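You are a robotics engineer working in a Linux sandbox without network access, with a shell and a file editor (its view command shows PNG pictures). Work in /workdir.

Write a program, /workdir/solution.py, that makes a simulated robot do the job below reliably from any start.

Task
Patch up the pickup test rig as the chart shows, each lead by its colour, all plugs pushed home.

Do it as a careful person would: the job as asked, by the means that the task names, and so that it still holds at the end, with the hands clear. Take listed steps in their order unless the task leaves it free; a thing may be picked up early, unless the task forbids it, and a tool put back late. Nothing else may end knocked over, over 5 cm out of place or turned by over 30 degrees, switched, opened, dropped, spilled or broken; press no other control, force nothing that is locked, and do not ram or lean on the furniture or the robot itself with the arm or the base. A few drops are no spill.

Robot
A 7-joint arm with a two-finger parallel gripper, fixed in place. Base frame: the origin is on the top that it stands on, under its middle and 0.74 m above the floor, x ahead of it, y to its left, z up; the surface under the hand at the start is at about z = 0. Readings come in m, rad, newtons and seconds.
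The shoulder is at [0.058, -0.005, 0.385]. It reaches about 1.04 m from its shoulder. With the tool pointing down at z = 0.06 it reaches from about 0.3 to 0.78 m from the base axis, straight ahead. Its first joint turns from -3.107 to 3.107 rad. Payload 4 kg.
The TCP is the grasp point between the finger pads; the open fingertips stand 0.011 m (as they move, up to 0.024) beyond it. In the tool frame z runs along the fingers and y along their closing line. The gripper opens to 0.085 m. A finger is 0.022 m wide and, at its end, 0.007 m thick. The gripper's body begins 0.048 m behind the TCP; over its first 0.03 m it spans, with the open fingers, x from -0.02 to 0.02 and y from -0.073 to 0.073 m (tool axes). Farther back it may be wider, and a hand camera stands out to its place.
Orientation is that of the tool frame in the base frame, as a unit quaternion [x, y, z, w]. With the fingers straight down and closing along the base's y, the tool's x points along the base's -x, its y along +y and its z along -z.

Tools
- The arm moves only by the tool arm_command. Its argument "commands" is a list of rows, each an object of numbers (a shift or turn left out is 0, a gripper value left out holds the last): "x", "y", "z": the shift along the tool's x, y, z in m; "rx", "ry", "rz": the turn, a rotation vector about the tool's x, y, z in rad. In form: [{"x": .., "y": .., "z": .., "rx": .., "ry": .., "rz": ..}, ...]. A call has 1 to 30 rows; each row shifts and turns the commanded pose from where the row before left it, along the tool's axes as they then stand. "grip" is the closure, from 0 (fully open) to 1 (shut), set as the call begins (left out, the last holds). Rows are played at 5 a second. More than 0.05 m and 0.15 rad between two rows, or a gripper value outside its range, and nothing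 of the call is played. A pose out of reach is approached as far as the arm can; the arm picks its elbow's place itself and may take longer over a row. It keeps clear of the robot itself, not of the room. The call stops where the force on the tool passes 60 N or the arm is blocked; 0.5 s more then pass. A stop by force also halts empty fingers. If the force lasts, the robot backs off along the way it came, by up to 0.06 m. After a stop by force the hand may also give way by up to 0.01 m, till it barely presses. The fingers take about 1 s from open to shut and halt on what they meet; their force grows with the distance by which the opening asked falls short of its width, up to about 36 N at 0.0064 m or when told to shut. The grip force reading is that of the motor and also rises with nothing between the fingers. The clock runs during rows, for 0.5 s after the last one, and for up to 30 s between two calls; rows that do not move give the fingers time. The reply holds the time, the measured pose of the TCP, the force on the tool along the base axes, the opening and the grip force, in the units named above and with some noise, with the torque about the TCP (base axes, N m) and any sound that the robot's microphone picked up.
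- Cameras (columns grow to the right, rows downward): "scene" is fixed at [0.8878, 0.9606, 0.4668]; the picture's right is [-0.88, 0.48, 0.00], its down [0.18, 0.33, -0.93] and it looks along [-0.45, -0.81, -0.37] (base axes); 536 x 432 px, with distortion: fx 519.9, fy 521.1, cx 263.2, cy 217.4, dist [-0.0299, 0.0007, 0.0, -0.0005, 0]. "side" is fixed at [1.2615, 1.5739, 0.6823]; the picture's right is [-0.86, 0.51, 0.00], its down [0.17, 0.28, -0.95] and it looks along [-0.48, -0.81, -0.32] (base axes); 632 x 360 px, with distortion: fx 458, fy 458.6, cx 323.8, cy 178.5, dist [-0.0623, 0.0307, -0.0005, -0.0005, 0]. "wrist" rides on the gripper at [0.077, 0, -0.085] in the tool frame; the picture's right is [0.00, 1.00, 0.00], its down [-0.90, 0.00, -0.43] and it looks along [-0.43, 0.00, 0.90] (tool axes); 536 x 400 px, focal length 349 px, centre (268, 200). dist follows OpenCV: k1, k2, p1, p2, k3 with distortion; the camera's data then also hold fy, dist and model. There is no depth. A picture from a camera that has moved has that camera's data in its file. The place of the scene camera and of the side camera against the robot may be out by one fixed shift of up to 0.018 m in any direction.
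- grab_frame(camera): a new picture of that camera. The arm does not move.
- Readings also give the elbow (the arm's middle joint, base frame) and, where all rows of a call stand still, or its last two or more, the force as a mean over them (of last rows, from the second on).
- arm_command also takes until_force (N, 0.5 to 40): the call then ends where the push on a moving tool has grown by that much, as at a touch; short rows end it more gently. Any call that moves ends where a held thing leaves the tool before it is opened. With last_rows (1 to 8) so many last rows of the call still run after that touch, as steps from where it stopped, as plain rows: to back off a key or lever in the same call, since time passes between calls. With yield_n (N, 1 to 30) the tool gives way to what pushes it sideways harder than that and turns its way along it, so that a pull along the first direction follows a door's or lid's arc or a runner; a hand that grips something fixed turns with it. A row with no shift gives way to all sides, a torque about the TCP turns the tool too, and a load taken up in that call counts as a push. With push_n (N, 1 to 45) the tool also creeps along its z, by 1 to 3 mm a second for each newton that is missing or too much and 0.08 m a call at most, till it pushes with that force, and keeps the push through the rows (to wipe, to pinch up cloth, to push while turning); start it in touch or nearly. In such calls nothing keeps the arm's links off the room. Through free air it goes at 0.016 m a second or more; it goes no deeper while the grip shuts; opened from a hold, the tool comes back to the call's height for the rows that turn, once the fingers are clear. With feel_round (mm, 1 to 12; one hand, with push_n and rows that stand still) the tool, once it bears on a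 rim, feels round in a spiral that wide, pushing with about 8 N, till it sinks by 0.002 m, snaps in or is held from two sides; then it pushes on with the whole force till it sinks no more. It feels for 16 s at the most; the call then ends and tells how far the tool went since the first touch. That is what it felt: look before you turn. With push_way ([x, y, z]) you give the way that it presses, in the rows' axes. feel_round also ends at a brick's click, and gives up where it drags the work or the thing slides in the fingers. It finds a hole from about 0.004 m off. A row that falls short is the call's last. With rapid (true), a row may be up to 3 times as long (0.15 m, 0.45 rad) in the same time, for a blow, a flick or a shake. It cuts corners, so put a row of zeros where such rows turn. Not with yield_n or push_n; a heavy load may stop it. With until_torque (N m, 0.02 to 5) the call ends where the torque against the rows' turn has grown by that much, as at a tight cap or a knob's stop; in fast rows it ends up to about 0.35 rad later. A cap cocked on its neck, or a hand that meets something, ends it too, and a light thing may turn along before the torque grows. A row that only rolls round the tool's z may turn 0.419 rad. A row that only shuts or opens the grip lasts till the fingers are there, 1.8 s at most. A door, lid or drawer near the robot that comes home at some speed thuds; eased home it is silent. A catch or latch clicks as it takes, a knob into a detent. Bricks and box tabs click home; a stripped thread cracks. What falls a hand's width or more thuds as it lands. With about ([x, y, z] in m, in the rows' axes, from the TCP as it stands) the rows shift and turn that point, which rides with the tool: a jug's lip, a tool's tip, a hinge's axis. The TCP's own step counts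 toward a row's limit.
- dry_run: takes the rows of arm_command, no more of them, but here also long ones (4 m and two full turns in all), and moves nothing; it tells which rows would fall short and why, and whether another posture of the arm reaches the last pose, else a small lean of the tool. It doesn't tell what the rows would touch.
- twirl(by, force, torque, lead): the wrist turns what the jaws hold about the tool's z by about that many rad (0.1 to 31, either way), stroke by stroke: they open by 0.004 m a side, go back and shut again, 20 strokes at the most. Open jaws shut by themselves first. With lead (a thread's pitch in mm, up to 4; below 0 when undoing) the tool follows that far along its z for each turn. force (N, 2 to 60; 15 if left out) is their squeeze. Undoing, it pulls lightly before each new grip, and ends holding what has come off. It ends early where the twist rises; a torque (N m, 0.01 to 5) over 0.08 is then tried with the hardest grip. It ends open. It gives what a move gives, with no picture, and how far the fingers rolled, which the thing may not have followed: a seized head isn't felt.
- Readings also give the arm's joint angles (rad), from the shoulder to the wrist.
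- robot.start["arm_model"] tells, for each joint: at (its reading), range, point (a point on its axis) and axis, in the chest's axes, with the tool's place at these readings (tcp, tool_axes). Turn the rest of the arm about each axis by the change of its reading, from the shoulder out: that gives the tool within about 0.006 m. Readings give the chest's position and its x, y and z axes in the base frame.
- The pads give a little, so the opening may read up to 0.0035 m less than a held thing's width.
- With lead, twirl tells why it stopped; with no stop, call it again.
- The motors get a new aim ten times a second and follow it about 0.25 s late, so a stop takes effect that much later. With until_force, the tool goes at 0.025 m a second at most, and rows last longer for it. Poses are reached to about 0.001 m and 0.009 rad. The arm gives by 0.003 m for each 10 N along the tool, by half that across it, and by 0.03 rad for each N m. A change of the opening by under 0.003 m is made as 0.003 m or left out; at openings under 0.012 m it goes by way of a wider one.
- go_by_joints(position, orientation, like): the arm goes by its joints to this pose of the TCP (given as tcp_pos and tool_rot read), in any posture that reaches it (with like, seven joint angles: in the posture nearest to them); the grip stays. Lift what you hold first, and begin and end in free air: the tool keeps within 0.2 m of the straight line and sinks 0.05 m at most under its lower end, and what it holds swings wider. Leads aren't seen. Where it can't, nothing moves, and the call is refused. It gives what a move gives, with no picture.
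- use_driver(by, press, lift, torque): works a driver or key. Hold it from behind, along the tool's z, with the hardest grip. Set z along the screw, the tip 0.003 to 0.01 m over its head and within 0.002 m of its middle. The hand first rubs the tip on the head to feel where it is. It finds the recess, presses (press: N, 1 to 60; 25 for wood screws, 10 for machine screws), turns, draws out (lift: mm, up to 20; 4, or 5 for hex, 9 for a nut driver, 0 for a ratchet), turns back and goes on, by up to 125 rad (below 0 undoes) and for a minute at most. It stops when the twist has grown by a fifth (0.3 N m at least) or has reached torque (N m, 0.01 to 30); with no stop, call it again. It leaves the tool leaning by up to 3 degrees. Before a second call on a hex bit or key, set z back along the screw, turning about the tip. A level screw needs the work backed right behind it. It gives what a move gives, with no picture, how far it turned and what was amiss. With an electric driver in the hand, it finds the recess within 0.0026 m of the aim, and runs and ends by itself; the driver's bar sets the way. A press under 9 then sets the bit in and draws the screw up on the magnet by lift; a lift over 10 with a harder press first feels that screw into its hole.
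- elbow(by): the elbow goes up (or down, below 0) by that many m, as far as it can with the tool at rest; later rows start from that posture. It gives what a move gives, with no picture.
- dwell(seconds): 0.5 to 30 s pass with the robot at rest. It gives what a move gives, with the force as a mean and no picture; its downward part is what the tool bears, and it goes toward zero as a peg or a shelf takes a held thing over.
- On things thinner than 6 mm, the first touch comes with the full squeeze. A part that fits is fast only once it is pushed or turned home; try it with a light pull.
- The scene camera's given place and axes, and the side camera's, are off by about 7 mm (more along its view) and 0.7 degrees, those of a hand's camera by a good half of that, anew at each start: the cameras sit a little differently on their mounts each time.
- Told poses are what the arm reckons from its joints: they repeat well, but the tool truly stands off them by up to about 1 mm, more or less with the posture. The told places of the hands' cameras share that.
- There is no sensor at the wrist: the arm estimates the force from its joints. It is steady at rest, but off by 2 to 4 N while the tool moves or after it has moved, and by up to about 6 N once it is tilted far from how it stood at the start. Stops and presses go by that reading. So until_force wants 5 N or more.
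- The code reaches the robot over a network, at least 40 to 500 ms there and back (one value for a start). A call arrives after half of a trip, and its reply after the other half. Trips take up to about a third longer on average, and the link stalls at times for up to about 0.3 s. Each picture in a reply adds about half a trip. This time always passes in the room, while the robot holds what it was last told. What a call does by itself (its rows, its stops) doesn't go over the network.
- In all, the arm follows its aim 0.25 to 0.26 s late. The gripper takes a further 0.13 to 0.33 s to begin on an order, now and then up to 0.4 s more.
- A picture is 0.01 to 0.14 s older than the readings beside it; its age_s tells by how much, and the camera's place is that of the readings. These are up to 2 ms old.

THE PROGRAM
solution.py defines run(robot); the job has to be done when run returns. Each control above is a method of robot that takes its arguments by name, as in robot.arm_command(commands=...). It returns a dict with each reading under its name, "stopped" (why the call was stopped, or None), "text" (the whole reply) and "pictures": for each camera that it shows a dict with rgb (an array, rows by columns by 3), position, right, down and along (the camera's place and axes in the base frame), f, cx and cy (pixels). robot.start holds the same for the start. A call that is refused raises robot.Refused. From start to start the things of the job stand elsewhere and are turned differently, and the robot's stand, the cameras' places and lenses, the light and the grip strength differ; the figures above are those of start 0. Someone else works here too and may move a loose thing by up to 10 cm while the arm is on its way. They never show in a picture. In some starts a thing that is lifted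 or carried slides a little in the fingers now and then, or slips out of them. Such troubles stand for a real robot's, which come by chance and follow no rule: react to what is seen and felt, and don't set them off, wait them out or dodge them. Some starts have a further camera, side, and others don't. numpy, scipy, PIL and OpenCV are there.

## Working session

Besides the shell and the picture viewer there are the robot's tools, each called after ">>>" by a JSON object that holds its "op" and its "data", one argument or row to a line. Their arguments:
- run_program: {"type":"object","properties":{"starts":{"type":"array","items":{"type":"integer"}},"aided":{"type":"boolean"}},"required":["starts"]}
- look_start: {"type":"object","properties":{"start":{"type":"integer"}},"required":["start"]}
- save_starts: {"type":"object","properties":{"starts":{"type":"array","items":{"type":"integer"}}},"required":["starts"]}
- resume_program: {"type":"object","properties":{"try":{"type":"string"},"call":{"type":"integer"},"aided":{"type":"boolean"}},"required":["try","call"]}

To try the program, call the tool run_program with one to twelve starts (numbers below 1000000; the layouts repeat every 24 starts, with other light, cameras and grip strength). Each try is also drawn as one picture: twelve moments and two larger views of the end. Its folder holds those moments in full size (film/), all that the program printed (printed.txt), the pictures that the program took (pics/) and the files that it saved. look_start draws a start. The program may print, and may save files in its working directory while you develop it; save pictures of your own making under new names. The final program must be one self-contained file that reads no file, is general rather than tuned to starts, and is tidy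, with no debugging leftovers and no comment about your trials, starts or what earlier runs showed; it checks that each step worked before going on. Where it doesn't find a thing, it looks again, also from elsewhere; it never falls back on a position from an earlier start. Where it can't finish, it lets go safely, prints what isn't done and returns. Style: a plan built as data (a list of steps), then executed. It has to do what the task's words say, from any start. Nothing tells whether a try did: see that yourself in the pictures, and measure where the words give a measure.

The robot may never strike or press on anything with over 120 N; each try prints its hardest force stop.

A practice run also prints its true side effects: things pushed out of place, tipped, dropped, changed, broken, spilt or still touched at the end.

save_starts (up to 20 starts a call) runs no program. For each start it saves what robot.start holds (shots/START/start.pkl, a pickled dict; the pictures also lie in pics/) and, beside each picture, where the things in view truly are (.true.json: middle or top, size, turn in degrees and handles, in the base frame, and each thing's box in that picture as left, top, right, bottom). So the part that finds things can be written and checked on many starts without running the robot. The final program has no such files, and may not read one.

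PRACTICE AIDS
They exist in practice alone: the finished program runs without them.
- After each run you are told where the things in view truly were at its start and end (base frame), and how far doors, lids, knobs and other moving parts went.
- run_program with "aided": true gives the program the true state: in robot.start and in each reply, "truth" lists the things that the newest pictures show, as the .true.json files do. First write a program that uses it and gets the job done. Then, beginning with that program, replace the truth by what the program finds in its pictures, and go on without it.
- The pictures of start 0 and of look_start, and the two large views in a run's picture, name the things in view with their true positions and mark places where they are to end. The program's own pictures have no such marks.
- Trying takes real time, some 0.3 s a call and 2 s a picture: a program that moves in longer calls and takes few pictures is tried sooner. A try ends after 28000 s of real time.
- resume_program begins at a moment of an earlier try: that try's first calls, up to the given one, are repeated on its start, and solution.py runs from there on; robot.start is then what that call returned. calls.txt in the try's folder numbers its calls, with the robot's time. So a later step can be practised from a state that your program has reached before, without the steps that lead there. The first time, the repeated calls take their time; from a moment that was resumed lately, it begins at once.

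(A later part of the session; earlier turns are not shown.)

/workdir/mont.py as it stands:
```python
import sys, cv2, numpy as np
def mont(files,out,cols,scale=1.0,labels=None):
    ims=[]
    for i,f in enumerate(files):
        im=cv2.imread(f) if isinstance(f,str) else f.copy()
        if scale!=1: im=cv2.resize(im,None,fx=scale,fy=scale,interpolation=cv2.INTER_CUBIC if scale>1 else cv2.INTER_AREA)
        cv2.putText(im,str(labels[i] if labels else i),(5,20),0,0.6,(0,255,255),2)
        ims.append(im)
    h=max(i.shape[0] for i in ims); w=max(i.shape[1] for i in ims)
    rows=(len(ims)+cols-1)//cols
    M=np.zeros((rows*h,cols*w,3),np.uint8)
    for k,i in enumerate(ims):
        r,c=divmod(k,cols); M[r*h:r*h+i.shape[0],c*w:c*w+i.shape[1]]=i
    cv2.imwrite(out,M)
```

View /workdir/tmp/a.png

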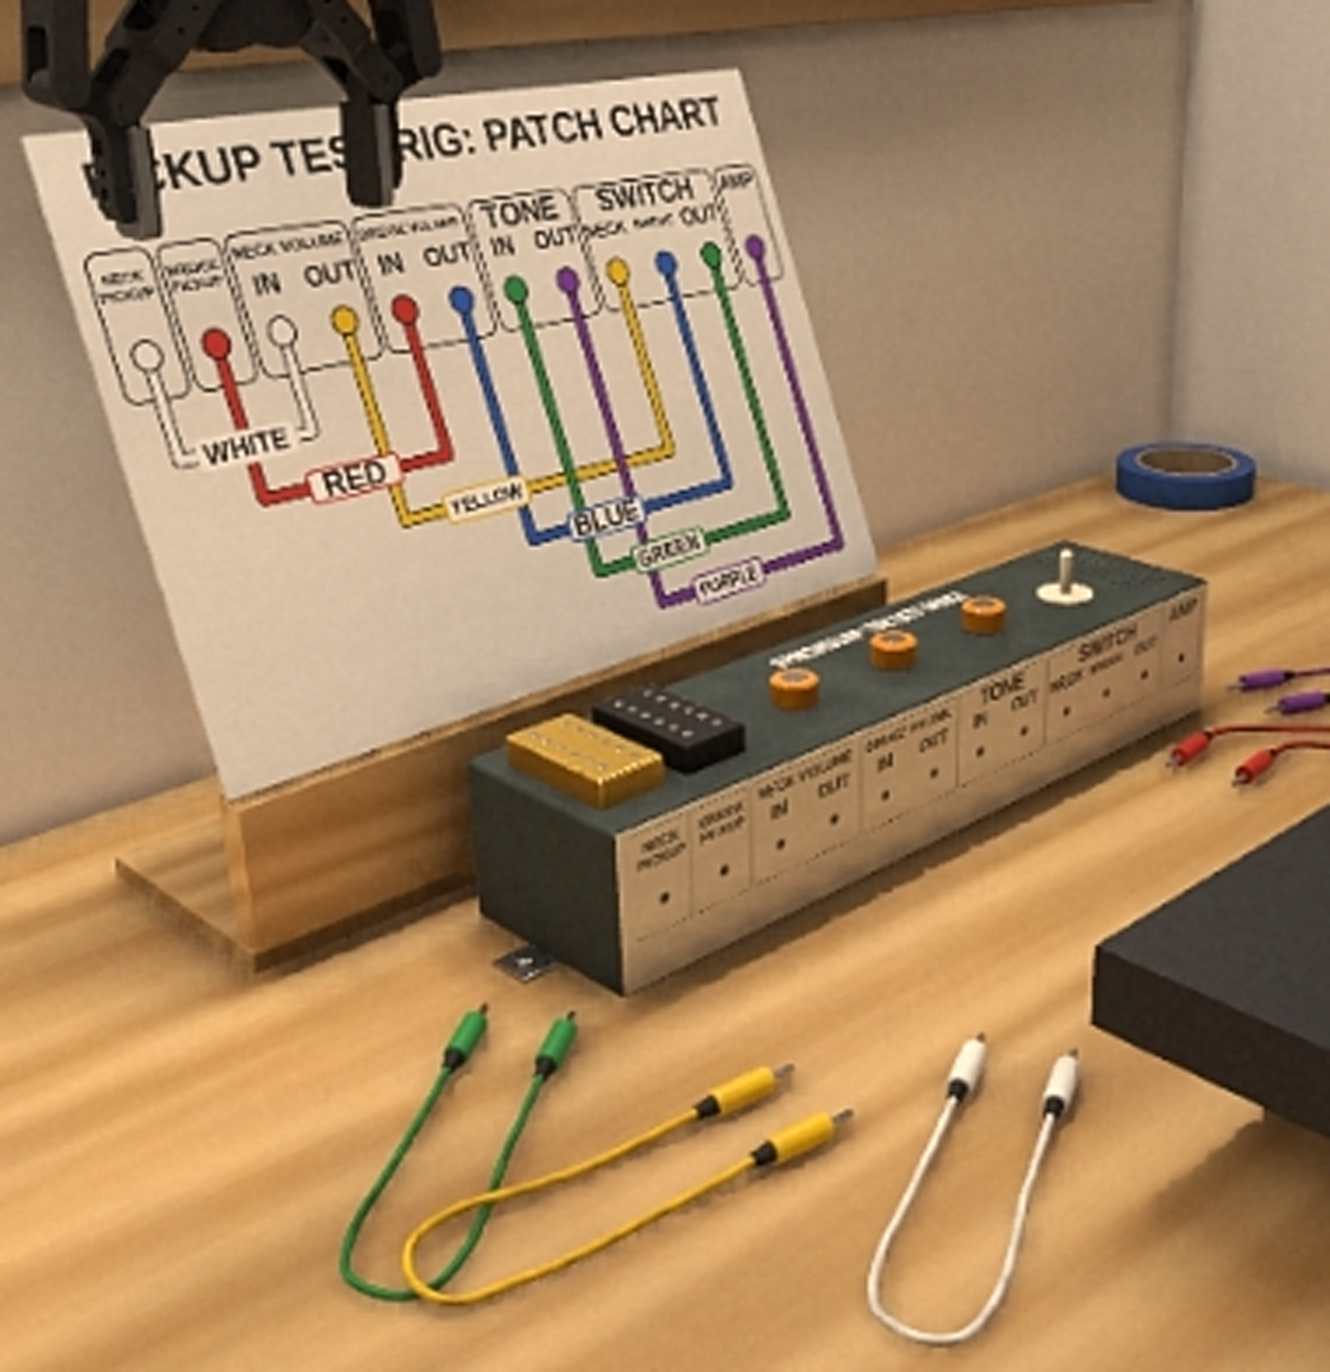

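View /workdir/tmp/wr0.png

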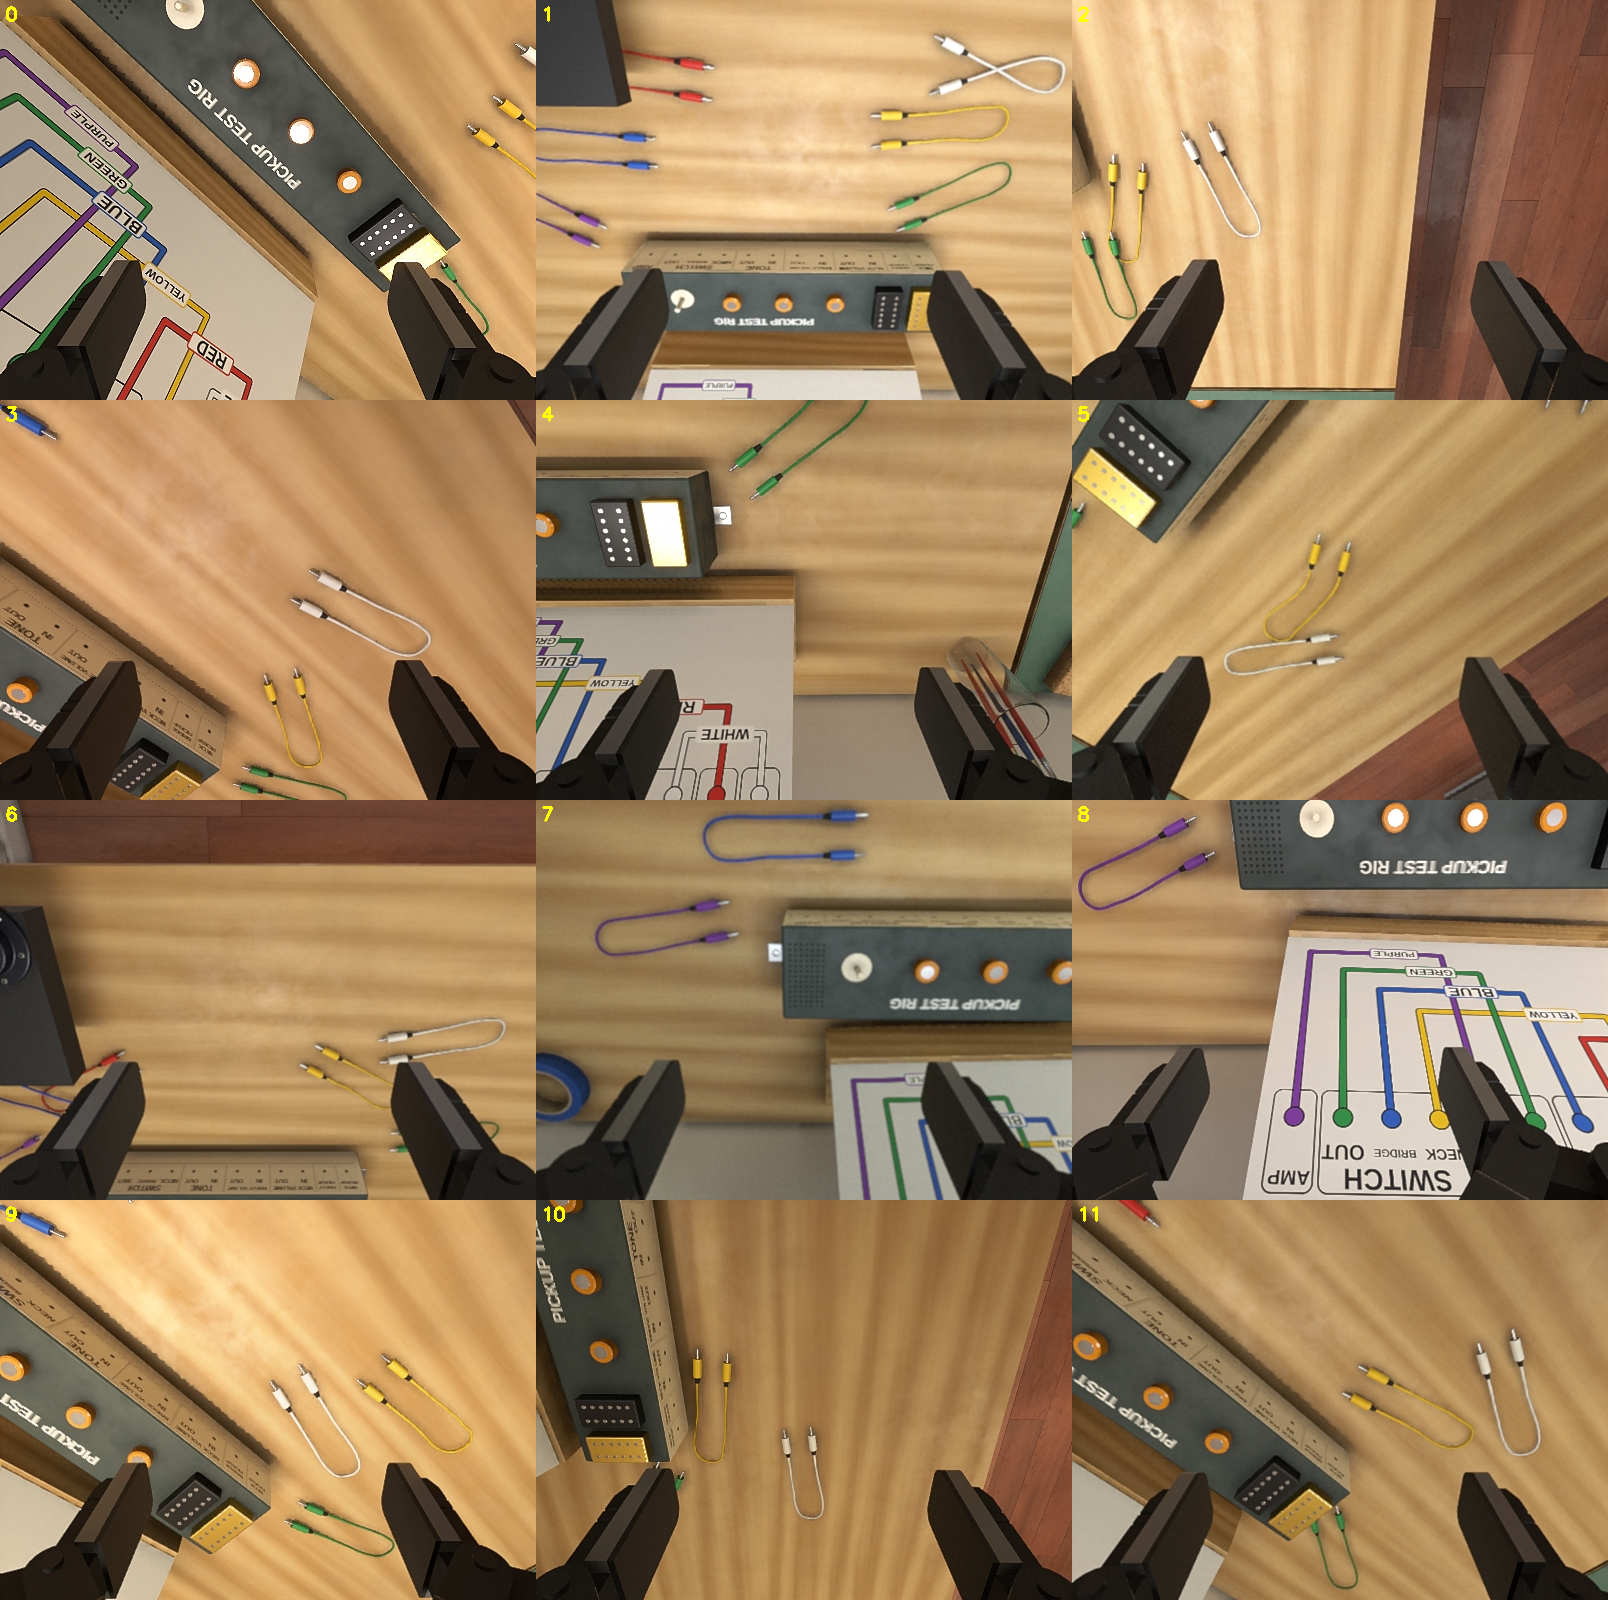

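```bash
cd /workdir; python3 - <<'E'
import json,glob,collections
c=collections.Counter(); keys=collections.Counter()
for f in glob.glob('shots/*/pics/*.true.json'):
    d=json.load(open(f))
    for k in d: keys[k]+=1
    for t in d['things']:
        c[t['name']]+=1
        for k in t: keys[k]+=1
print(c,keys)
import numpy as np
for i in range(24):
    P={}
    for f in glob.glob(f'shots/{i}/pics/*.true.json'):
        for t in json.load(open(f))['things']:
            if 'plug' in t['name']: P[(t['name'][0],*t['centre'])]=t
    print(i,' '.join(f"{k[0]}({k[1]:.2f},{k[2]:.2f}{'' if k[3]==0.006 and P[k]['tilt']==90 else ' z%.3f t%d'%(k[3],P[k]['tilt'])})" for k in sorted(P)))
E
```

```text
Counter({'white plug': 144, 'yellow plug': 144, 'blue plug': 144, 'green plug': 144, 'red plug': 138, 'white patch lead': 72, 'red patch lead': 72, 'yellow patch lead': 72, 'blue patch lead': 72, 'green patch lead': 72, 'purple patch lead': 72, 'purple plug': 6}) Counter({'name': 1152, 'centre': 1152, 'box': 875, 'size': 720, 'yaw': 720, 'tilt': 720, 'foot_top_z': 720, 'corners': 432, 'top_z': 432, 'time_s': 72, 'things': 72})
0 b(0.34,0.04) b(0.35,0.00) g(0.78,0.30) g(0.80,0.27) r(0.27,0.12) r(0.30,0.10) w(0.45,0.34) w(0.48,0.32) y(0.54,0.32) y(0.58,0.29)
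1 b(0.18,0.18) b(0.22,0.18) g(0.28,0.56) g(0.31,0.58) r(0.09,0.27) r(0.12,0.27) w(0.06,0.59 z0.006 t92) w(0.11,0.60) y(0.15,0.52) y(0.19,0.53)
2 b(0.18,-0.18) b(0.20,-0.21) g(0.76,-0.33) g(0.77,-0.29) r(0.25,-0.13) r(0.27,-0.10) w(0.59,-0.10) w(0.61,-0.14) y(0.64,-0.26) y(0.65,-0.22)
3 b(0.20,0.18) b(0.24,0.16) g(0.70,0.37) g(0.74,0.35) r(0.12,0.25) r(0.14,0.22) w(0.40,0.45) w(0.43,0.43) y(0.54,0.42) y(0.55,0.39)
4 b(0.22,-0.26) b(0.25,-0.26 z0.006 t88) g(0.33,0.30) g(0.37,0.33) r(0.27,-0.13) r(0.31,-0.13) w(0.16,0.18) w(0.20,0.20) y(0.21,0.28 z0.005 t90) y(0.25,0.27 z0.005 t90)
5 b(0.38,0.03) b(0.39,0.07) g(0.50,-0.56) g(0.53,-0.53) r(0.28,0.09) r(0.31,0.11) w(0.70,-0.22) w(0.74,-0.21) y(0.57,-0.23) y(0.58,-0.19)
6 b(0.24,0.17 z0.007 t82) b(0.28,0.15) g(0.30,0.69) g(0.34,0.69) r(0.15,0.22) r(0.18,0.24) w(0.11,0.64) w(0.15,0.65) y(0.14,0.54) y(0.17,0.52)
7 b(0.24,-0.27) b(0.28,-0.27) g(0.26,0.14 z0.006 t89) g(0.30,0.14) p(0.34,-0.43) r(0.17,-0.30) w(0.16,0.06) w(0.20,0.05) y(0.27,0.03) y(0.31,0.04)
8 b(0.23,0.08) b(0.27,0.10) g(0.26,0.65) g(0.30,0.65) r(0.21,0.23) r(0.25,0.24) w(0.07,0.57) w(0.11,0.59) y(0.18,0.54) y(0.21,0.52)
9 b(0.34,0.04) b(0.38,0.02) g(0.75,0.32) g(0.78,0.30) r(0.32,0.14) r(0.34,0.11) w(0.55,0.30) w(0.57,0.27) y(0.53,0.40) y(0.56,0.38)
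10 b(0.30,0.23) b(0.32,0.27) g(0.74,0.04) g(0.75,0.07) r(0.24,0.32) r(0.24,0.36) w(0.67,0.29) w(0.68,0.25) y(0.56,0.13) y(0.56,0.17)
11 b(0.28,0.02) b(0.29,-0.01) g(0.79,0.24) g(0.80,0.20) r(0.35,0.07) r(0.38,0.04) w(0.53,0.45) w(0.54,0.41) y(0.56,0.29) y(0.59,0.27)
12 b(0.27,0.13) b(0.27,0.17) g(0.64,0.19 z0.006 t86) g(0.67,0.16 z0.005 t90) r(0.25,0.35) r(0.27,0.32) w(0.56,0.19) w(0.57,0.15) y(0.62,0.24 z0.006 t89) y(0.64,0.29 z0.005 t90)
13 b(0.23,-0.24) b(0.27,-0.24) g(0.39,0.28) g(0.43,0.27) r(0.13,-0.28) r(0.17,-0.27) w(0.14,0.18) w(0.17,0.16) y(0.24,0.17 z0.006 t89) y(0.29,0.18 z0.005 t90)
14 b(0.24,-0.27 z0.006 t88) b(0.28,-0.28) g(0.26,0.25 z0.005 t90) g(0.29,0.25 z0.005 t90) p(0.31,-0.34) r(0.20,-0.23 z0.005 t90) w(0.15,0.11) w(0.19,0.12) y(0.21,0.19) y(0.25,0.18)
15 b(0.24,0.30) b(0.25,0.34) g(0.74,0.10) g(0.75,0.06) r(0.31,0.24) r(0.32,0.20) w(0.72,0.28) w(0.74,0.24) y(0.59,0.20) y(0.61,0.17)
16 b(0.29,0.03) b(0.33,0.02) g(0.69,0.33) g(0.73,0.32) r(0.20,0.23) r(0.24,0.21) w(0.40,0.42) w(0.44,0.39) y(0.56,0.38) y(0.57,0.35)
17 b(0.26,0.01) b(0.29,-0.01) g(0.73,0.33) g(0.76,0.30) r(0.23,0.18) r(0.26,0.15) w(0.58,0.46) w(0.59,0.42) y(0.62,0.36) y(0.65,0.33)
18 b(0.23,-0.41) b(0.27,-0.41) g(0.40,0.19) g(0.43,0.19) r(0.16,-0.30) r(0.19,-0.32) w(0.15,0.06) w(0.20,0.06) y(0.25,0.17) y(0.29,0.17)
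19 b(0.17,-0.13) b(0.21,-0.13) g(0.41,0.36) g(0.45,0.35) r(0.28,-0.13) r(0.31,-0.11) w(0.27,0.17 z0.005 t90) w(0.31,0.18) y(0.23,0.28) y(0.26,0.26)
20 b(0.26,-0.07) b(0.29,-0.09) g(0.70,0.24) g(0.74,0.22) r(0.36,-0.01) r(0.39,-0.03) w(0.52,0.29) w(0.54,0.26) y(0.57,0.18) y(0.61,0.16)
21 b(0.28,0.04) b(0.29,0.01) g(0.78,0.28) g(0.82,0.27) r(0.21,0.21) r(0.24,0.18) w(0.45,0.40) w(0.47,0.37) y(0.56,0.32) y(0.58,0.29)
22 b(0.32,0.08) b(0.35,0.06) g(0.74,0.32) g(0.76,0.29) r(0.27,0.17) r(0.29,0.14) w(0.46,0.38) w(0.49,0.35) y(0.58,0.30) y(0.61,0.27)
23 b(0.04,-0.35) b(0.07,-0.38 z0.005 t90) g(0.46,-0.01) g(0.49,-0.04) r(0.01,-0.26) r(0.05,-0.27) w(0.27,-0.09) w(0.28,-0.13) y(0.33,-0.01) y(0.37,-0.03)
```

>>> {"op": "look_start", "data": {
  "start": 18
}}

```text
t: 0.0
tcp_pos: [0.5334, -0.1039, 0.2869]
tool_rot: [0.0, 1.0, 0.0, 0.0]
contact_force: [0.0, 0.0, 0.0]
torque: [0.0, 0.0, 0.0]
gripper_width: 0.0851
grasp_force: 0.2
joint angles: [0.304, 0.628, 0.859, 1.58, -0.504, 1.169, -2.48]
elbow: [0.3019, 0.068, 0.7219]
chest position: [-0.0001, -0.0, 0.3847]
chest axes: [[1.0, 0.0004, 0.0], [-0.0004, 1.0, 0.0], [0.0, 0.0, 1.0]]
pictures: runs/003_start18/pics/000_scene.png, runs/003_start18/pics/000_wrist.png, runs/003_start18/pics/000_side.png
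```

View /workdir/runs/003_start18/pics/000_side.png

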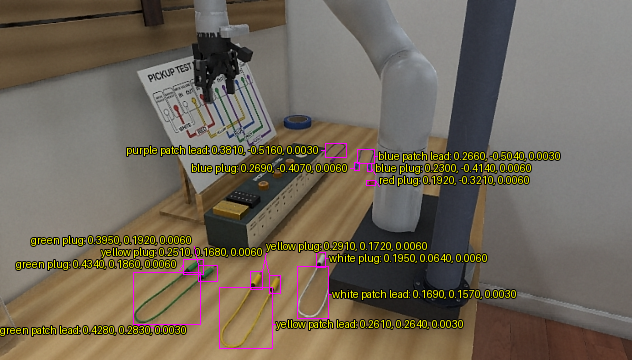

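```bash
cd /workdir; cat > geo.py <<'E'
import numpy as np, cv2, pickle, json
from scipy.spatial.transform import Rotation as Rot
def load(i): return pickle.load(open(f'/workdir/shots/{i}/start.pkl','rb'))
def camR(p): return np.array([p['right'],p['down'],p['along']],float).T
def K(p): return np.array([[p['f'],0,p['cx']],[0,p.get('fy',p['f']),p['cy']],[0,0,1.]])
def proj(p,X):
    X=np.asarray(X,float).reshape(-1,3); Y=(X-np.array(p['position']))@camR(p)
    d=np.array(p.get('dist',np.zeros(5)),float)
    return cv2.projectPoints(Y,np.zeros(3),np.zeros(3),K(p),d)[0].reshape(-1,2)
def ray(p,uv):
    uv=np.asarray(uv,float).reshape(-1,1,2)
    n=cv2.undistortPoints(uv,K(p),np.array(p.get('dist',np.zeros(5)),float)).reshape(-1,2)
    return np.c_[n,np.ones(len(n))]@camR(p).T
def hit(p,uv,z):
    d=ray(p,uv); o=np.array(p['position']); return o+d*((z-o[2])/d[:,2:3])
def ortho(p,z,x0,x1,y0,y1,res):
    xs=np.arange(x1,x0,-res); ys=np.arange(y1,y0,-res)
    X,Y=np.meshgrid(xs,ys,indexing='ij')
    uv=proj(p,np.c_[X.ravel(),Y.ravel(),np.full(X.size,z)]).reshape(*X.shape,2).astype(np.float32)
    return cv2.remap(p['rgb'],uv[...,0],uv[...,1],cv2.INTER_CUBIC)
E
python3 - <<'E'
from geo import *
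for i in range(24):
    s=load(i); p=s['pictures']['scene']; q=s['pictures']['side']; w=s['pictures']['wrist']
    print(i,p['f'],p['rgb'].shape,p.get('model'),np.round(p.get('dist',0),3),q['position'],q['f'],q['rgb'].shape,q.get('model'),np.round(np.array(w['position'])-s['tcp_pos'],4),np.round(w['along'],4), w['cx'],w['cy'], 'dist' in w)
E
```

```text
0 519.9 (432, 536, 3) radial [-0.03   0.001  0.    -0.     0.   ] [1.2615 1.5739 0.6823] 458.0 (360, 632, 3) radial [-0.0769 -0.0008  0.0852] [ 4.289e-01 -1.000e-04 -9.033e-01] 268.0 200.0 False
1 476.2 (432, 536, 3) radial [-0.03   0.001  0.    -0.     0.   ] [-0.6813  1.6177  0.7864] 458.0 (360, 632, 3) radial [-0.0768  0.0005  0.0855] [ 4.296e-01  9.000e-04 -9.030e-01] 268.0 200.0 False
2 376.0 (432, 536, 3) radial [-0.03   0.001  0.    -0.     0.   ] [1.2251 0.2551 0.4281] 448.9 (360, 632, 3) radial [-0.0775 -0.0002  0.0851] [ 4.305e-01 -9.000e-04 -9.026e-01] 268.0 200.0 False
3 441.0 (432, 536, 3) radial [-0.03   0.001  0.    -0.     0.   ] [0.6612 1.1502 0.5259] 457.9 (360, 632, 3) radial [-0.0768 -0.0004  0.0854] [ 0.4311 -0.001  -0.9023] 268.0 200.0 False
4 550.6 (432, 536, 3) radial [-0.03   0.001  0.    -0.     0.   ] [0.3734 0.8399 0.4666] 399.2 (360, 632, 3) radial [-0.0767  0.0005  0.0851] [ 4.303e-01  6.000e-04 -9.027e-01] 268.0 200.0 False
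5 416.7 (432, 536, 3) radial [-0.03   0.001  0.    -0.     0.   ] [ 1.3337 -0.4646  0.4448] 454.0 (360, 632, 3) radial [-0.0763 -0.0001  0.0847] [ 4.310e-01 -7.000e-04 -9.024e-01] 268.0 200.0 False
6 381.4 (432, 536, 3) radial [-0.03   0.001  0.    -0.     0.   ] [-0.2227  1.1742  0.3465] 429.0 (360, 632, 3) radial [-0.0775  0.      0.0852] [ 0.4313  0.0037 -0.9022] 268.0 200.0 False
7 487.3 (432, 536, 3) radial [-0.03   0.001  0.    -0.     0.   ] [-0.0181  1.4906  0.4404] 458.0 (360, 632, 3) radial [-0.0761 -0.0001  0.0854] [ 0.4309  0.     -0.9024] 268.0 200.0 False
8 545.1 (432, 536, 3) radial [-0.03   0.001  0.    -0.     0.   ] [-0.895   1.5815  0.5466] 458.0 (360, 632, 3) radial [-0.0763  0.0001  0.0853] [ 4.300e-01  6.000e-04 -9.028e-01] 268.0 200.0 False
9 506.5 (432, 536, 3) radial [-0.03   0.001  0.    -0.     0.   ] [0.4961 1.7384 0.7698] 458.0 (360, 632, 3) radial [-0.0768  0.0008  0.0851] [ 4.304e-01 -3.000e-04 -9.026e-01] 268.0 200.0 False
10 409.6 (432, 536, 3) radial [-0.03   0.001  0.    -0.     0.   ] [1.312  0.4717 0.5225] 431.4 (360, 632, 3) radial [-0.0766  0.0009  0.0855] [ 4.304e-01 -5.000e-04 -9.026e-01] 268.0 200.0 False
11 569.9 (432, 536, 3) radial [-0.03   0.001  0.    -0.     0.   ] [0.9322 0.9386 0.3924] 429.1 (360, 632, 3) radial [-0.0771 -0.0007  0.0853] [ 0.4312 -0.001  -0.9023] 268.0 200.0 False
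12 494.2 (432, 536, 3) radial [-0.03   0.001  0.    -0.     0.   ] [1.9799 0.6126 0.5272] 458.0 (360, 632, 3) radial [-0.0761  0.      0.0852] [ 0.4307 -0.0013 -0.9026] 268.0 200.0 False
13 388.8 (432, 536, 3) radial [-0.03   0.001  0.    -0.     0.   ] [-0.0957  0.824   0.3925] 458.0 (360, 632, 3) radial [-0.0777 -0.0003  0.0854] [ 0.4317  0.     -0.902 ] 268.0 200.0 False
14 525.2 (432, 536, 3) radial [-0.03   0.001  0.    -0.     0.   ] [0.335  2.0636 0.6074] 458.0 (360, 632, 3) radial [-0.0766  0.0005  0.0835] [ 4.310e-01  1.000e-04 -9.023e-01] 268.0 200.0 False
15 498.4 (432, 536, 3) radial [-0.03   0.001  0.    -0.     0.   ] [0.4444 0.4198 1.0358] 370.7 (360, 632, 3) radial [-0.0775  0.0002  0.0854] [ 4.289e-01  9.000e-04 -9.033e-01] 268.0 200.0 False
16 531.6 (432, 536, 3) radial [-0.03   0.001  0.    -0.     0.   ] [0.695  1.0505 0.4144] 439.0 (360, 632, 3) radial [-0.0765  0.0005  0.0854] [ 0.4286  0.0016 -0.9035] 268.0 200.0 False
17 425.4 (432, 536, 3) radial [-0.03   0.001  0.    -0.     0.   ] [0.4577 1.06   0.5427] 431.7 (360, 632, 3) radial [-0.0769  0.0003  0.0854] [ 4.303e-01  3.000e-04 -9.027e-01] 268.0 200.0 False
18 371.8 (432, 536, 3) radial [-0.03   0.001  0.    -0.     0.   ] [-0.0496  0.6905  0.5456] 398.1 (360, 632, 3) radial [-0.0766 -0.0007  0.0852] [ 0.4303  0.001  -0.9027] 268.0 200.0 False
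19 476.2 (432, 536, 3) radial [-0.03   0.001  0.    -0.     0.   ] [-0.0091  0.9405  0.3746] 458.0 (360, 632, 3) radial [-0.0773 -0.0004  0.0849] [ 4.319e-01  4.000e-04 -9.019e-01] 268.0 200.0 False
20 569.9 (432, 536, 3) radial [-0.03   0.001  0.    -0.     0.   ] [0.7846 1.6501 0.7134] 458.0 (360, 632, 3) radial [-0.0772  0.0009  0.0851] [ 0.432  -0.001  -0.9019] 268.0 200.0 False
21 407.4 (432, 536, 3) radial [-0.03   0.001  0.    -0.     0.   ] [0.4541 1.4335 0.7202] 458.0 (360, 632, 3) radial [-0.0774 -0.0004  0.0851] [ 0.4298 -0.0012 -0.903 ] 268.0 200.0 False
22 516.6 (432, 536, 3) radial [-0.03   0.001  0.    -0.     0.   ] [0.5743 1.8111 0.6427] 458.0 (360, 632, 3) radial [-0.0775  0.0006  0.0854] [ 0.4322 -0.0018 -0.9018] 268.0 200.0 False
23 388.8 (432, 536, 3) radial [-0.03   0.001  0.    -0.     0.   ] [0.5197 0.6135 0.4592] 395.7 (360, 632, 3) radial [-0.0764  0.0008  0.0853] [ 4.298e-01 -3.000e-04 -9.029e-01] 268.0 200.0 False
```

```bash
cd /workdir; python3 - <<'E'
from geo import *
from mont import mont
ims=[]
for i,z in [(16,0.1),(19,0.1),(13,0.1),(17,0.075)]:
    p=load(i)['pictures']['scene']
    o=ortho(p,z,-0.3,0.8,-0.5,0.5,0.0016)[...,::-1].copy()
    for x in np.arange(-0.3,0.8,0.1):
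        r=int((0.8-x)/0.0016); cv2.line(o,(0,r),(o.shape[1],r),(255,255,0) if abs(x)<1e-6 else (90,90,90),1)
    for y in np.arange(-0.5,0.5,0.1):
        c=int((0.5-y)/0.0016); cv2.line(o,(c,0),(c,o.shape[0]),(255,255,0) if abs(y)<1e-6 else (90,90,90),1)
    ims.append(o)
mont(ims,'tmp/a.png',2)
E
```

```text
(no output)
```

View /workdir/tmp/a.png

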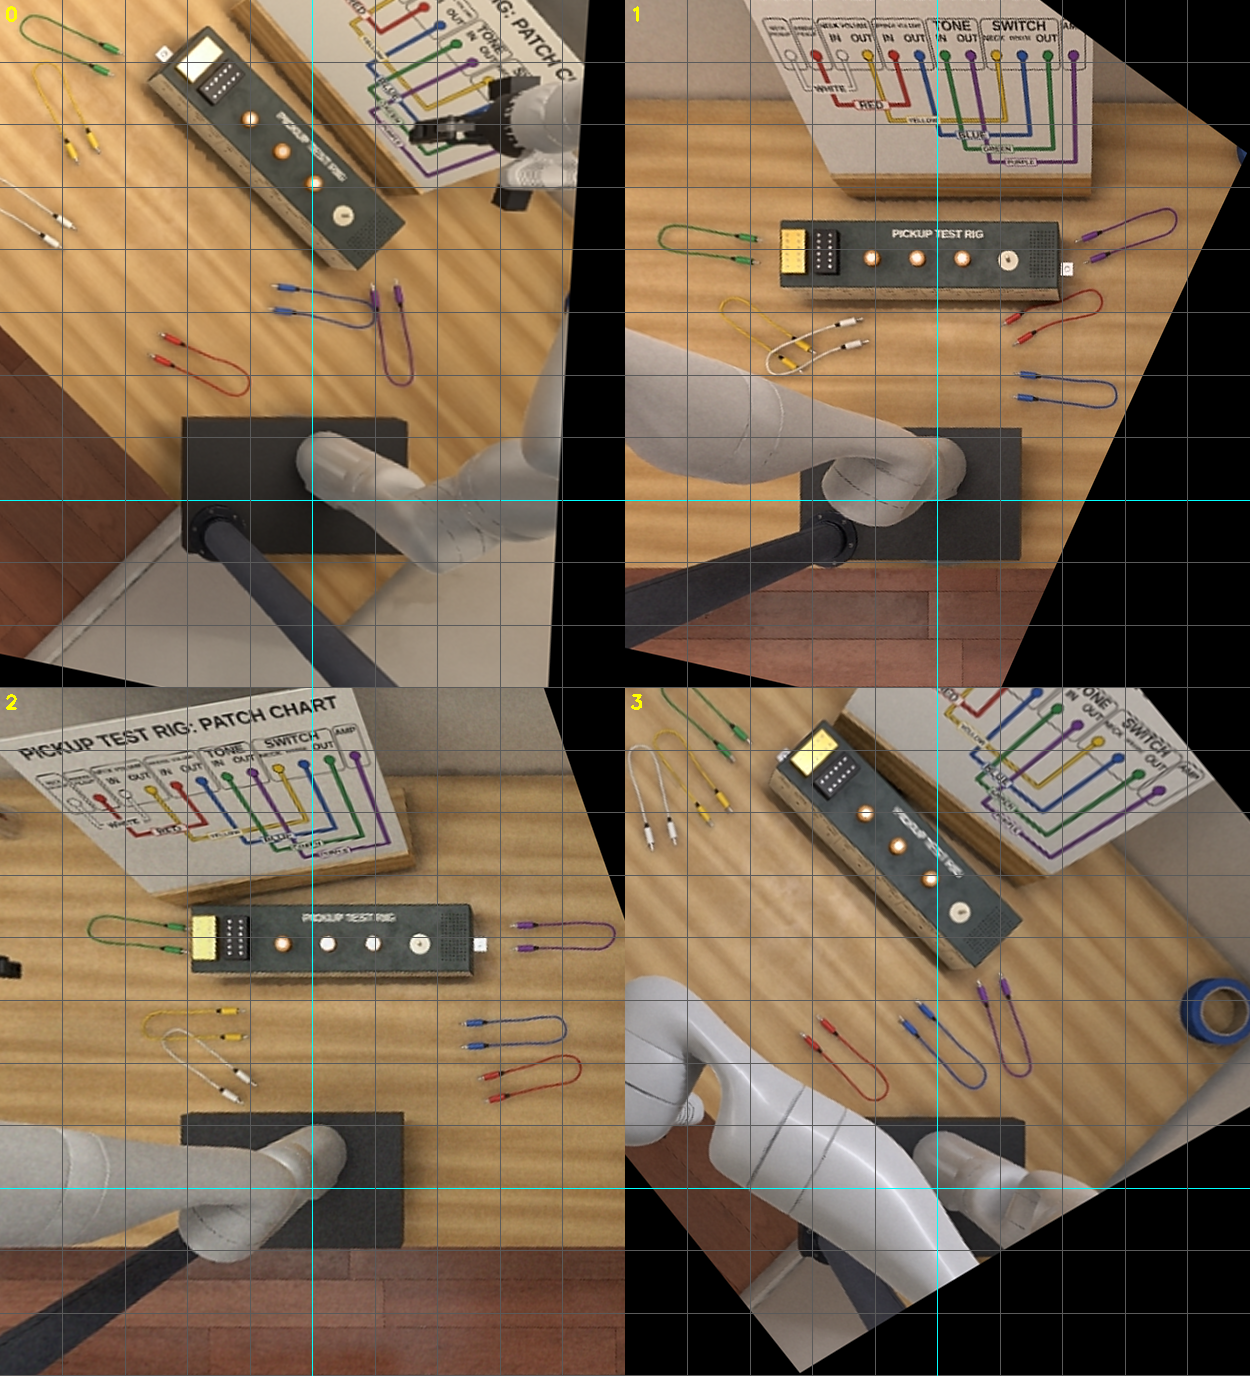

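```bash
cd /workdir; python3 - <<'E'
from geo import *
p=load(0)['pictures']['wrist']; q=load(0)['pictures']['scene']
for z in (0.07,0.08,0.09):
    print(z,hit(p,[(460,240),(243,0),(383,291)],z).round(3).tolist(), hit(q,[(165,267),(253,184),(105,259)],z).round(3).tolist())
print(hit(q,[(166,311),(108,303)],0))
E
cat > base.py <<'E'
import time, pickle
import numpy as np, cv2
from scipy.spatial.transform import Rotation as Rot

def rot(axis, a): return Rot.from_rotvec(np.asarray(axis,float)*a).as_matrix()
def toolR(yaw, tilt=0., roll=0.):
    """yaw: way the pin points (tool -x); tilt: lean toward the camera side; roll: about the pin."""
    R0=np.diag([-1.,1,-1])
    return rot([0,0,1],yaw)@rot([1,0,0],roll)@rot([0,1,0],-tilt)@R0

class B:
    def __init__(s,robot):
        s.r=robot; s.last=robot.start; s.n=0; s.log=[]
        s.cp,s.cR=s.pose()
    def pose(s): return np.array(s.last['tcp_pos']),Rot.from_quat(s.last['tool_rot']).as_matrix()
    def took(s,r,tag=''):
        s.last=r
        print(tag,'t',r['t'],'p',r['tcp_pos'],'F',r['contact_force'],'w',r['gripper_width'],r['grasp_force'],'stop',r['stopped'],'pics',list(r.get('pictures',{})))
        return r
    def rows(s,p,R,step=0.04,astep=0.13,frm=None):
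        p0,R0=frm if frm else s.pose()
        rv=Rot.from_matrix(R0.T@R).as_rotvec()
        n=max(1,int(np.ceil(max(np.linalg.norm(p-p0)/step,np.linalg.norm(rv)/astep))))
        out=[]
        for i in range(n):
            Ri=R0@Rot.from_rotvec(rv*i/n).as_matrix()
            d=Ri.T@(p-p0)/n
            out.append(dict(zip(('x','y','z','rx','ry','rz'),map(float,[*d,*(rv/n)]))))
        return out
    def move(s,p,R,grip=None,step=0.04,tag='move',**k):
        p=np.array(p,float); rows=s.rows(p,R,step)
        while rows:
            c,rows=rows[:30],rows[30:]
            if grip is not None: c[0]['grip']=grip
            t=time.time()
            r=s.took(s.r.arm_command(commands=c,**k),tag)
            if r['stopped']: break
        p1,R1=s.pose()
        print('   err mm',((p1-p)*1000).round(2),'mrad',(Rot.from_matrix(R1@R.T).as_rotvec()*1000).round(1),'q',r['joint angles'])
        return r
    def grip(s,g):
        return s.took(s.r.arm_command(commands=[{'grip':g}]),'grip')
    def snap(s,tag,cam='wrist'):
        r=s.r.grab_frame(camera=cam); p=dict(r['pictures'][cam])
        p['tcp_pos']=s.last['tcp_pos']; p['tool_rot']=s.last['tool_rot']; p['width']=s.last['gripper_width']
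        pickle.dump(p,open(f'{tag}.pkl','wb'))
        return r
E
cat base.py > solution.py; cat >> solution.py <<'E'

def run(robot):
    b=B(robot)
    t0=time.time()
    A=np.array([0.7,0.245]); u=np.array([-0.74,-0.67]); u/=np.linalg.norm(u); n=np.array([u[1],-u[0]])
    yaw=np.arctan2(-n[1],-n[0]); print(yaw,n)
    def P(a,d,z): return np.r_[A+u*a+n*d,z]
    r=b.move(P(0.22,0.1,0.3),toolR(yaw)); print(r['text']); print(list(r))
    r=b.snap('top'); print(r['text']); print(list(r))
    for k,a in enumerate((0.07,0.22,0.37)):
        b.move(P(a,0.08,0.08),toolR(yaw,0.5)); b.snap(f'face{k}')
    b.move(P(0.22,0.03,0.06),toolR(yaw,0.)); b.snap('faceV')
    b.move(P(0.22,0.1,0.1),toolR(yaw,0.))
    for g in (0.5,0.7,0.85,1.0):
        b.grip(g); b.snap(f'grip{g}')
    b.move(P(0.22,0.1,0.04),toolR(yaw,0.))
    r=b.move(P(0.22,0.1,0.01),toolR(yaw,0.),step=0.002,until_force=6); print(r['text'])
    r=b.took(robot.dwell(seconds=1)); print(r['text'])
    b.move(P(0.22,0.1,0.15),toolR(yaw,0.),grip=0.)
    r=robot.dry_run(commands=b.rows(np.array([0.2,0.05,0.03]),toolR(yaw),1,3)); print(r)
    print(time.time()-t0)
E
```

```text
0.07 [[0.682, 0.259, 0.07], [0.438, 0.012, 0.07], [0.758, 0.18, 0.07]] [[0.66, 0.21, 0.07], [0.328, -0.106, 0.07], [0.74, 0.132, 0.07]]
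0.08 [[0.676, 0.253, 0.08], [0.439, 0.013, 0.08], [0.75, 0.175, 0.08]] [[0.665, 0.229, 0.08], [0.342, -0.079, 0.08], [0.744, 0.153, 0.08]]
0.09 [[0.67, 0.246, 0.09], [0.44, 0.013, 0.09], [0.741, 0.171, 0.09]] [[0.671, 0.248, 0.09], [0.356, -0.052, 0.09], [0.747, 0.174, 0.09]]
[[0.67020004 0.23088177 0.        ]
 [0.74911863 0.15889603 0.        ]]
```

```bash
cd /workdir; sed -i 's/A=np.array(\[0.7,0.245\]); u=np.array(\[-0.74,-0.67\])/A=np.array([0.671,0.246]); u=np.array([-0.7025,-0.7117])/' solution.py; grep -n "A=np" solution.py
```

```text
52:    A=np.array([0.671,0.246]); u=np.array([-0.7025,-0.7117]); u/=np.linalg.norm(u); n=np.array([u[1],-u[0]])
```

>>> {"op": "run_program", "data": {
  "starts": [0]
}}

```text
start 0: the program crashed; ended at 12 s after 12 calls; force stops 0; side effects: none; picture: runs/004_start0/film.png
truly, at the start (base frame, m): white patch lead middle [0.512, 0.418, 0.003]; white plug middle [0.45, 0.343, 0.006], turned 175.0 degrees; white plug middle [0.485, 0.324, 0.006], turned -155.0 degrees; red patch lead middle [0.22, 0.036, 0.003]; red plug middle [0.266, 0.121, 0.006], turned -146.0 degrees; red plug middle [0.297, 0.095, 0.006], turned 158.0 degrees; yellow patch lead middle [0.608, 0.386, 0.003]; yellow plug middle [0.542, 0.315, 0.006], turned -160.0 degrees; yellow plug middle [0.576, 0.295, 0.006], turned 178.0 degrees; blue patch lead middle [0.259, -0.016, 0.003]; blue plug middle [0.338, 0.04, 0.006], turned 134.0 degrees; blue plug middle [0.354, 0.003, 0.006], turned -80.0 degrees; green patch lead middle [0.862, 0.344, 0.003]; green plug middle [0.776, 0.299, 0.006], turned 153.0 degrees; green plug middle [0.802, 0.268, 0.006], turned -177.0 degrees; purple patch lead middle [0.262, -0.222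, 0.003]
truly, at the end (base frame, m): white patch lead middle [0.512, 0.418, 0.003]; white plug middle [0.45, 0.343, 0.006], turned 175.0 degrees; white plug middle [0.485, 0.324, 0.006], turned -155.0 degrees; red patch lead middle [0.22, 0.036, 0.003]; red plug middle [0.266, 0.121, 0.006], turned -146.0 degrees; red plug middle [0.297, 0.095, 0.006], turned 158.0 degrees; yellow patch lead middle [0.608, 0.386, 0.003]; yellow plug middle [0.542, 0.315, 0.006], turned -160.0 degrees; yellow plug middle [0.576, 0.295, 0.006], turned 178.0 degrees; blue patch lead middle [0.259, -0.016, 0.003]; blue plug middle [0.338, 0.04, 0.006], turned 134.0 degrees; blue plug middle [0.354, 0.003, 0.006], turned -80.0 degrees; green patch lead middle [0.862, 0.344, 0.003]; green plug middle [0.776, 0.299, 0.006], turned 153.0 degrees; green plug middle [0.802, 0.268, 0.006], turned -177.0 degrees; patch chart middle [0.654, -0.095, 0.183], turned -137.0 degrees
] mrad [-5.6  2.3 -5.2] q [-0.131, 0.482, -0.759, 1.745, 0.379, 1.07, 1.6]
t: 1.8
tcp_pos: [0.4449, 0.1598, 0.2999]
tool_rot: [0.382, 0.924, -0.003, 0.0]
contact_force: [0.9, 1.3, -0.9]
torque: [0.11, -0.02, 0.19]
gripper_width: 0.0853
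grasp_force: 0.0
joint angles: [-0.131, 0.482, -0.759, 1.745, 0.379, 1.07, 1.6]
elbow: [0.249, -0.032, 0.76]
joints allow a turn about the tool's z of: [6.109, -2.269]
chest position: [0.0001, 0.0001, 0.3849]
chest axes: [[1.0, 0.0, 0.0], [0.0, 1.0, 0.0], [0.0, 0.0, 1.0]]
['stopped', 'text', 't', 'tcp_pos', 'tool_rot', 'contact_force', 'torque', 'gripper_width', 'grasp_force', 'joint angles', 'elbow', "joints allow a turn about the tool's z of", 'chest position', 'chest axes', 'pictures']
taken
['stopped', 'text', 'taken', 'pictures']
move t 4.0 p [0.5648, 0.2544, 0.0811] F [1.0, 0.0, 0.2] w 0.0853 0.1 stop None pics []
   err mm [-0.09  2.02  1.1 ] mrad [ 4.2 -1.1  7.7] q [0.59, 1.023, -0.237, 1.524, 1.014, 0.857, 0.871]
move t 5.8 p [0.4593, 0.1465, 0.0801] F [1.5, -0.7, 2.1] w 0.0853 0.1 stop None pics []
   err mm [-0.22  0.87  0.1 ] mrad [ 6.7 -5.3 -0.3] q [0.642, 0.866, -0.084, 2.07, 1.34, 0.578, 0.384]
move t 7.6 p [0.3543, 0.0384, 0.0805] F [1.9, -0.1, 0.8] w 0.0853 0.0 stop None pics []
   err mm [ 0.16 -0.47  0.5 ] mrad [-0.8  2.  -2.9] q [0.452, 0.902, -0.258, 2.536, 1.998, 0.777, -0.344]
move t 10.6 p [0.495, 0.1104, 0.0596] F [0.1, 1.5, -0.9] w 0.0853 0.0 stop None pics []
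   err mm [-0.1 -0.1 -0.4] mrad [-3.7  1.5 -0.7] q [-0.192, 1.025, -0.696, 1.833, 1.026, 0.7, 1.241]
move t 12.0 p [0.4449, 0.16, 0.1004] F [1.1, 0.7, -0.3] w 0.0853 0.1 stop None pics []
   err mm [-0.38  0.32  0.4 ] mrad [-4.5 -0.3  1.2] q [-0.089, 0.906, -0.737, 1.946, 0.976, 0.698, 1.094]
Traceback (most recent call last):
  File "solution.py", line 62, in run
    b.grip(g); b.snap(f'grip{g}')
    ~~~~~~^^^
  File "solution.py", line 42, in grip
    return s.took(s.r.arm_command(commands=[{'grip':g}]),'grip')
                  ~~~~~~~~~~~~~~~^^^^^^^^^^^^^^^^^^^^^^^
Refused: a row must be an object with the names that the interface gives
```

```bash
cd /workdir; ls -R runs/004_start0 | head -50; cat runs/004_start0/calls.txt; head -5 runs/004_start0/printed.txt; python3 - <<'E'
import pickle,glob,cv2
from mont import mont
import os
d=os.path.dirname(glob.glob('runs/004_start0/**/top.pkl',recursive=True)[0])
mont([pickle.load(open(f'{d}/{t}.pkl','rb'))['rgb'][...,::-1] for t in ('top','face0','face1','faceV')],'tmp/a.png',2,1.4)
E
```

```text
runs/004_start0:
calls.txt
face0.pkl
face1.pkl
face2.pkl
faceV.pkl
film
film.png
pics
printed.txt
solution.py
top.pkl

runs/004_start0/film:
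00_0s.png
01_0s.png
02_6s.png
03_6s.png
04_6s.png
05_6s.png
06_12s.png
07_12s.png
08_12s.png
09_12s.png
10_12s.png
11_12s.png

runs/004_start0/pics:
000_scene.json
000_scene.png
000_side.json
000_side.png
000_wrist.json
000_wrist.png
002_wrist.json
002_wrist.png
004_wrist.json
004_wrist.png
007_wrist.json
007_wrist.png
009_wrist.json
009_wrist.png
011_wrist.json
011_wrist.png
1 1.8 s arm_command
2 1.9 s grab_frame
3 4.0 s arm_command
4 4.2 s grab_frame
5 5.8 s arm_command
6 6.0 s grab_frame
7 7.6 s arm_command
8 7.7 s grab_frame
9 10.6 s arm_command
10 10.7 s grab_frame
11 12.0 s arm_command
-0.7788928103925885 [-0.71169177  0.70249187]
move t 1.8 p [0.4449, 0.1598, 0.2999] F [0.9, 1.3, -0.9] w 0.0853 0.0 stop None pics []
   err mm [-0.38  0.12 -0.1 ] mrad [-5.6  2.3 -5.2] q [-0.131, 0.482, -0.759, 1.745, 0.379, 1.07, 1.6]
t: 1.8
tcp_pos: [0.4449, 0.1598, 0.2999]
```

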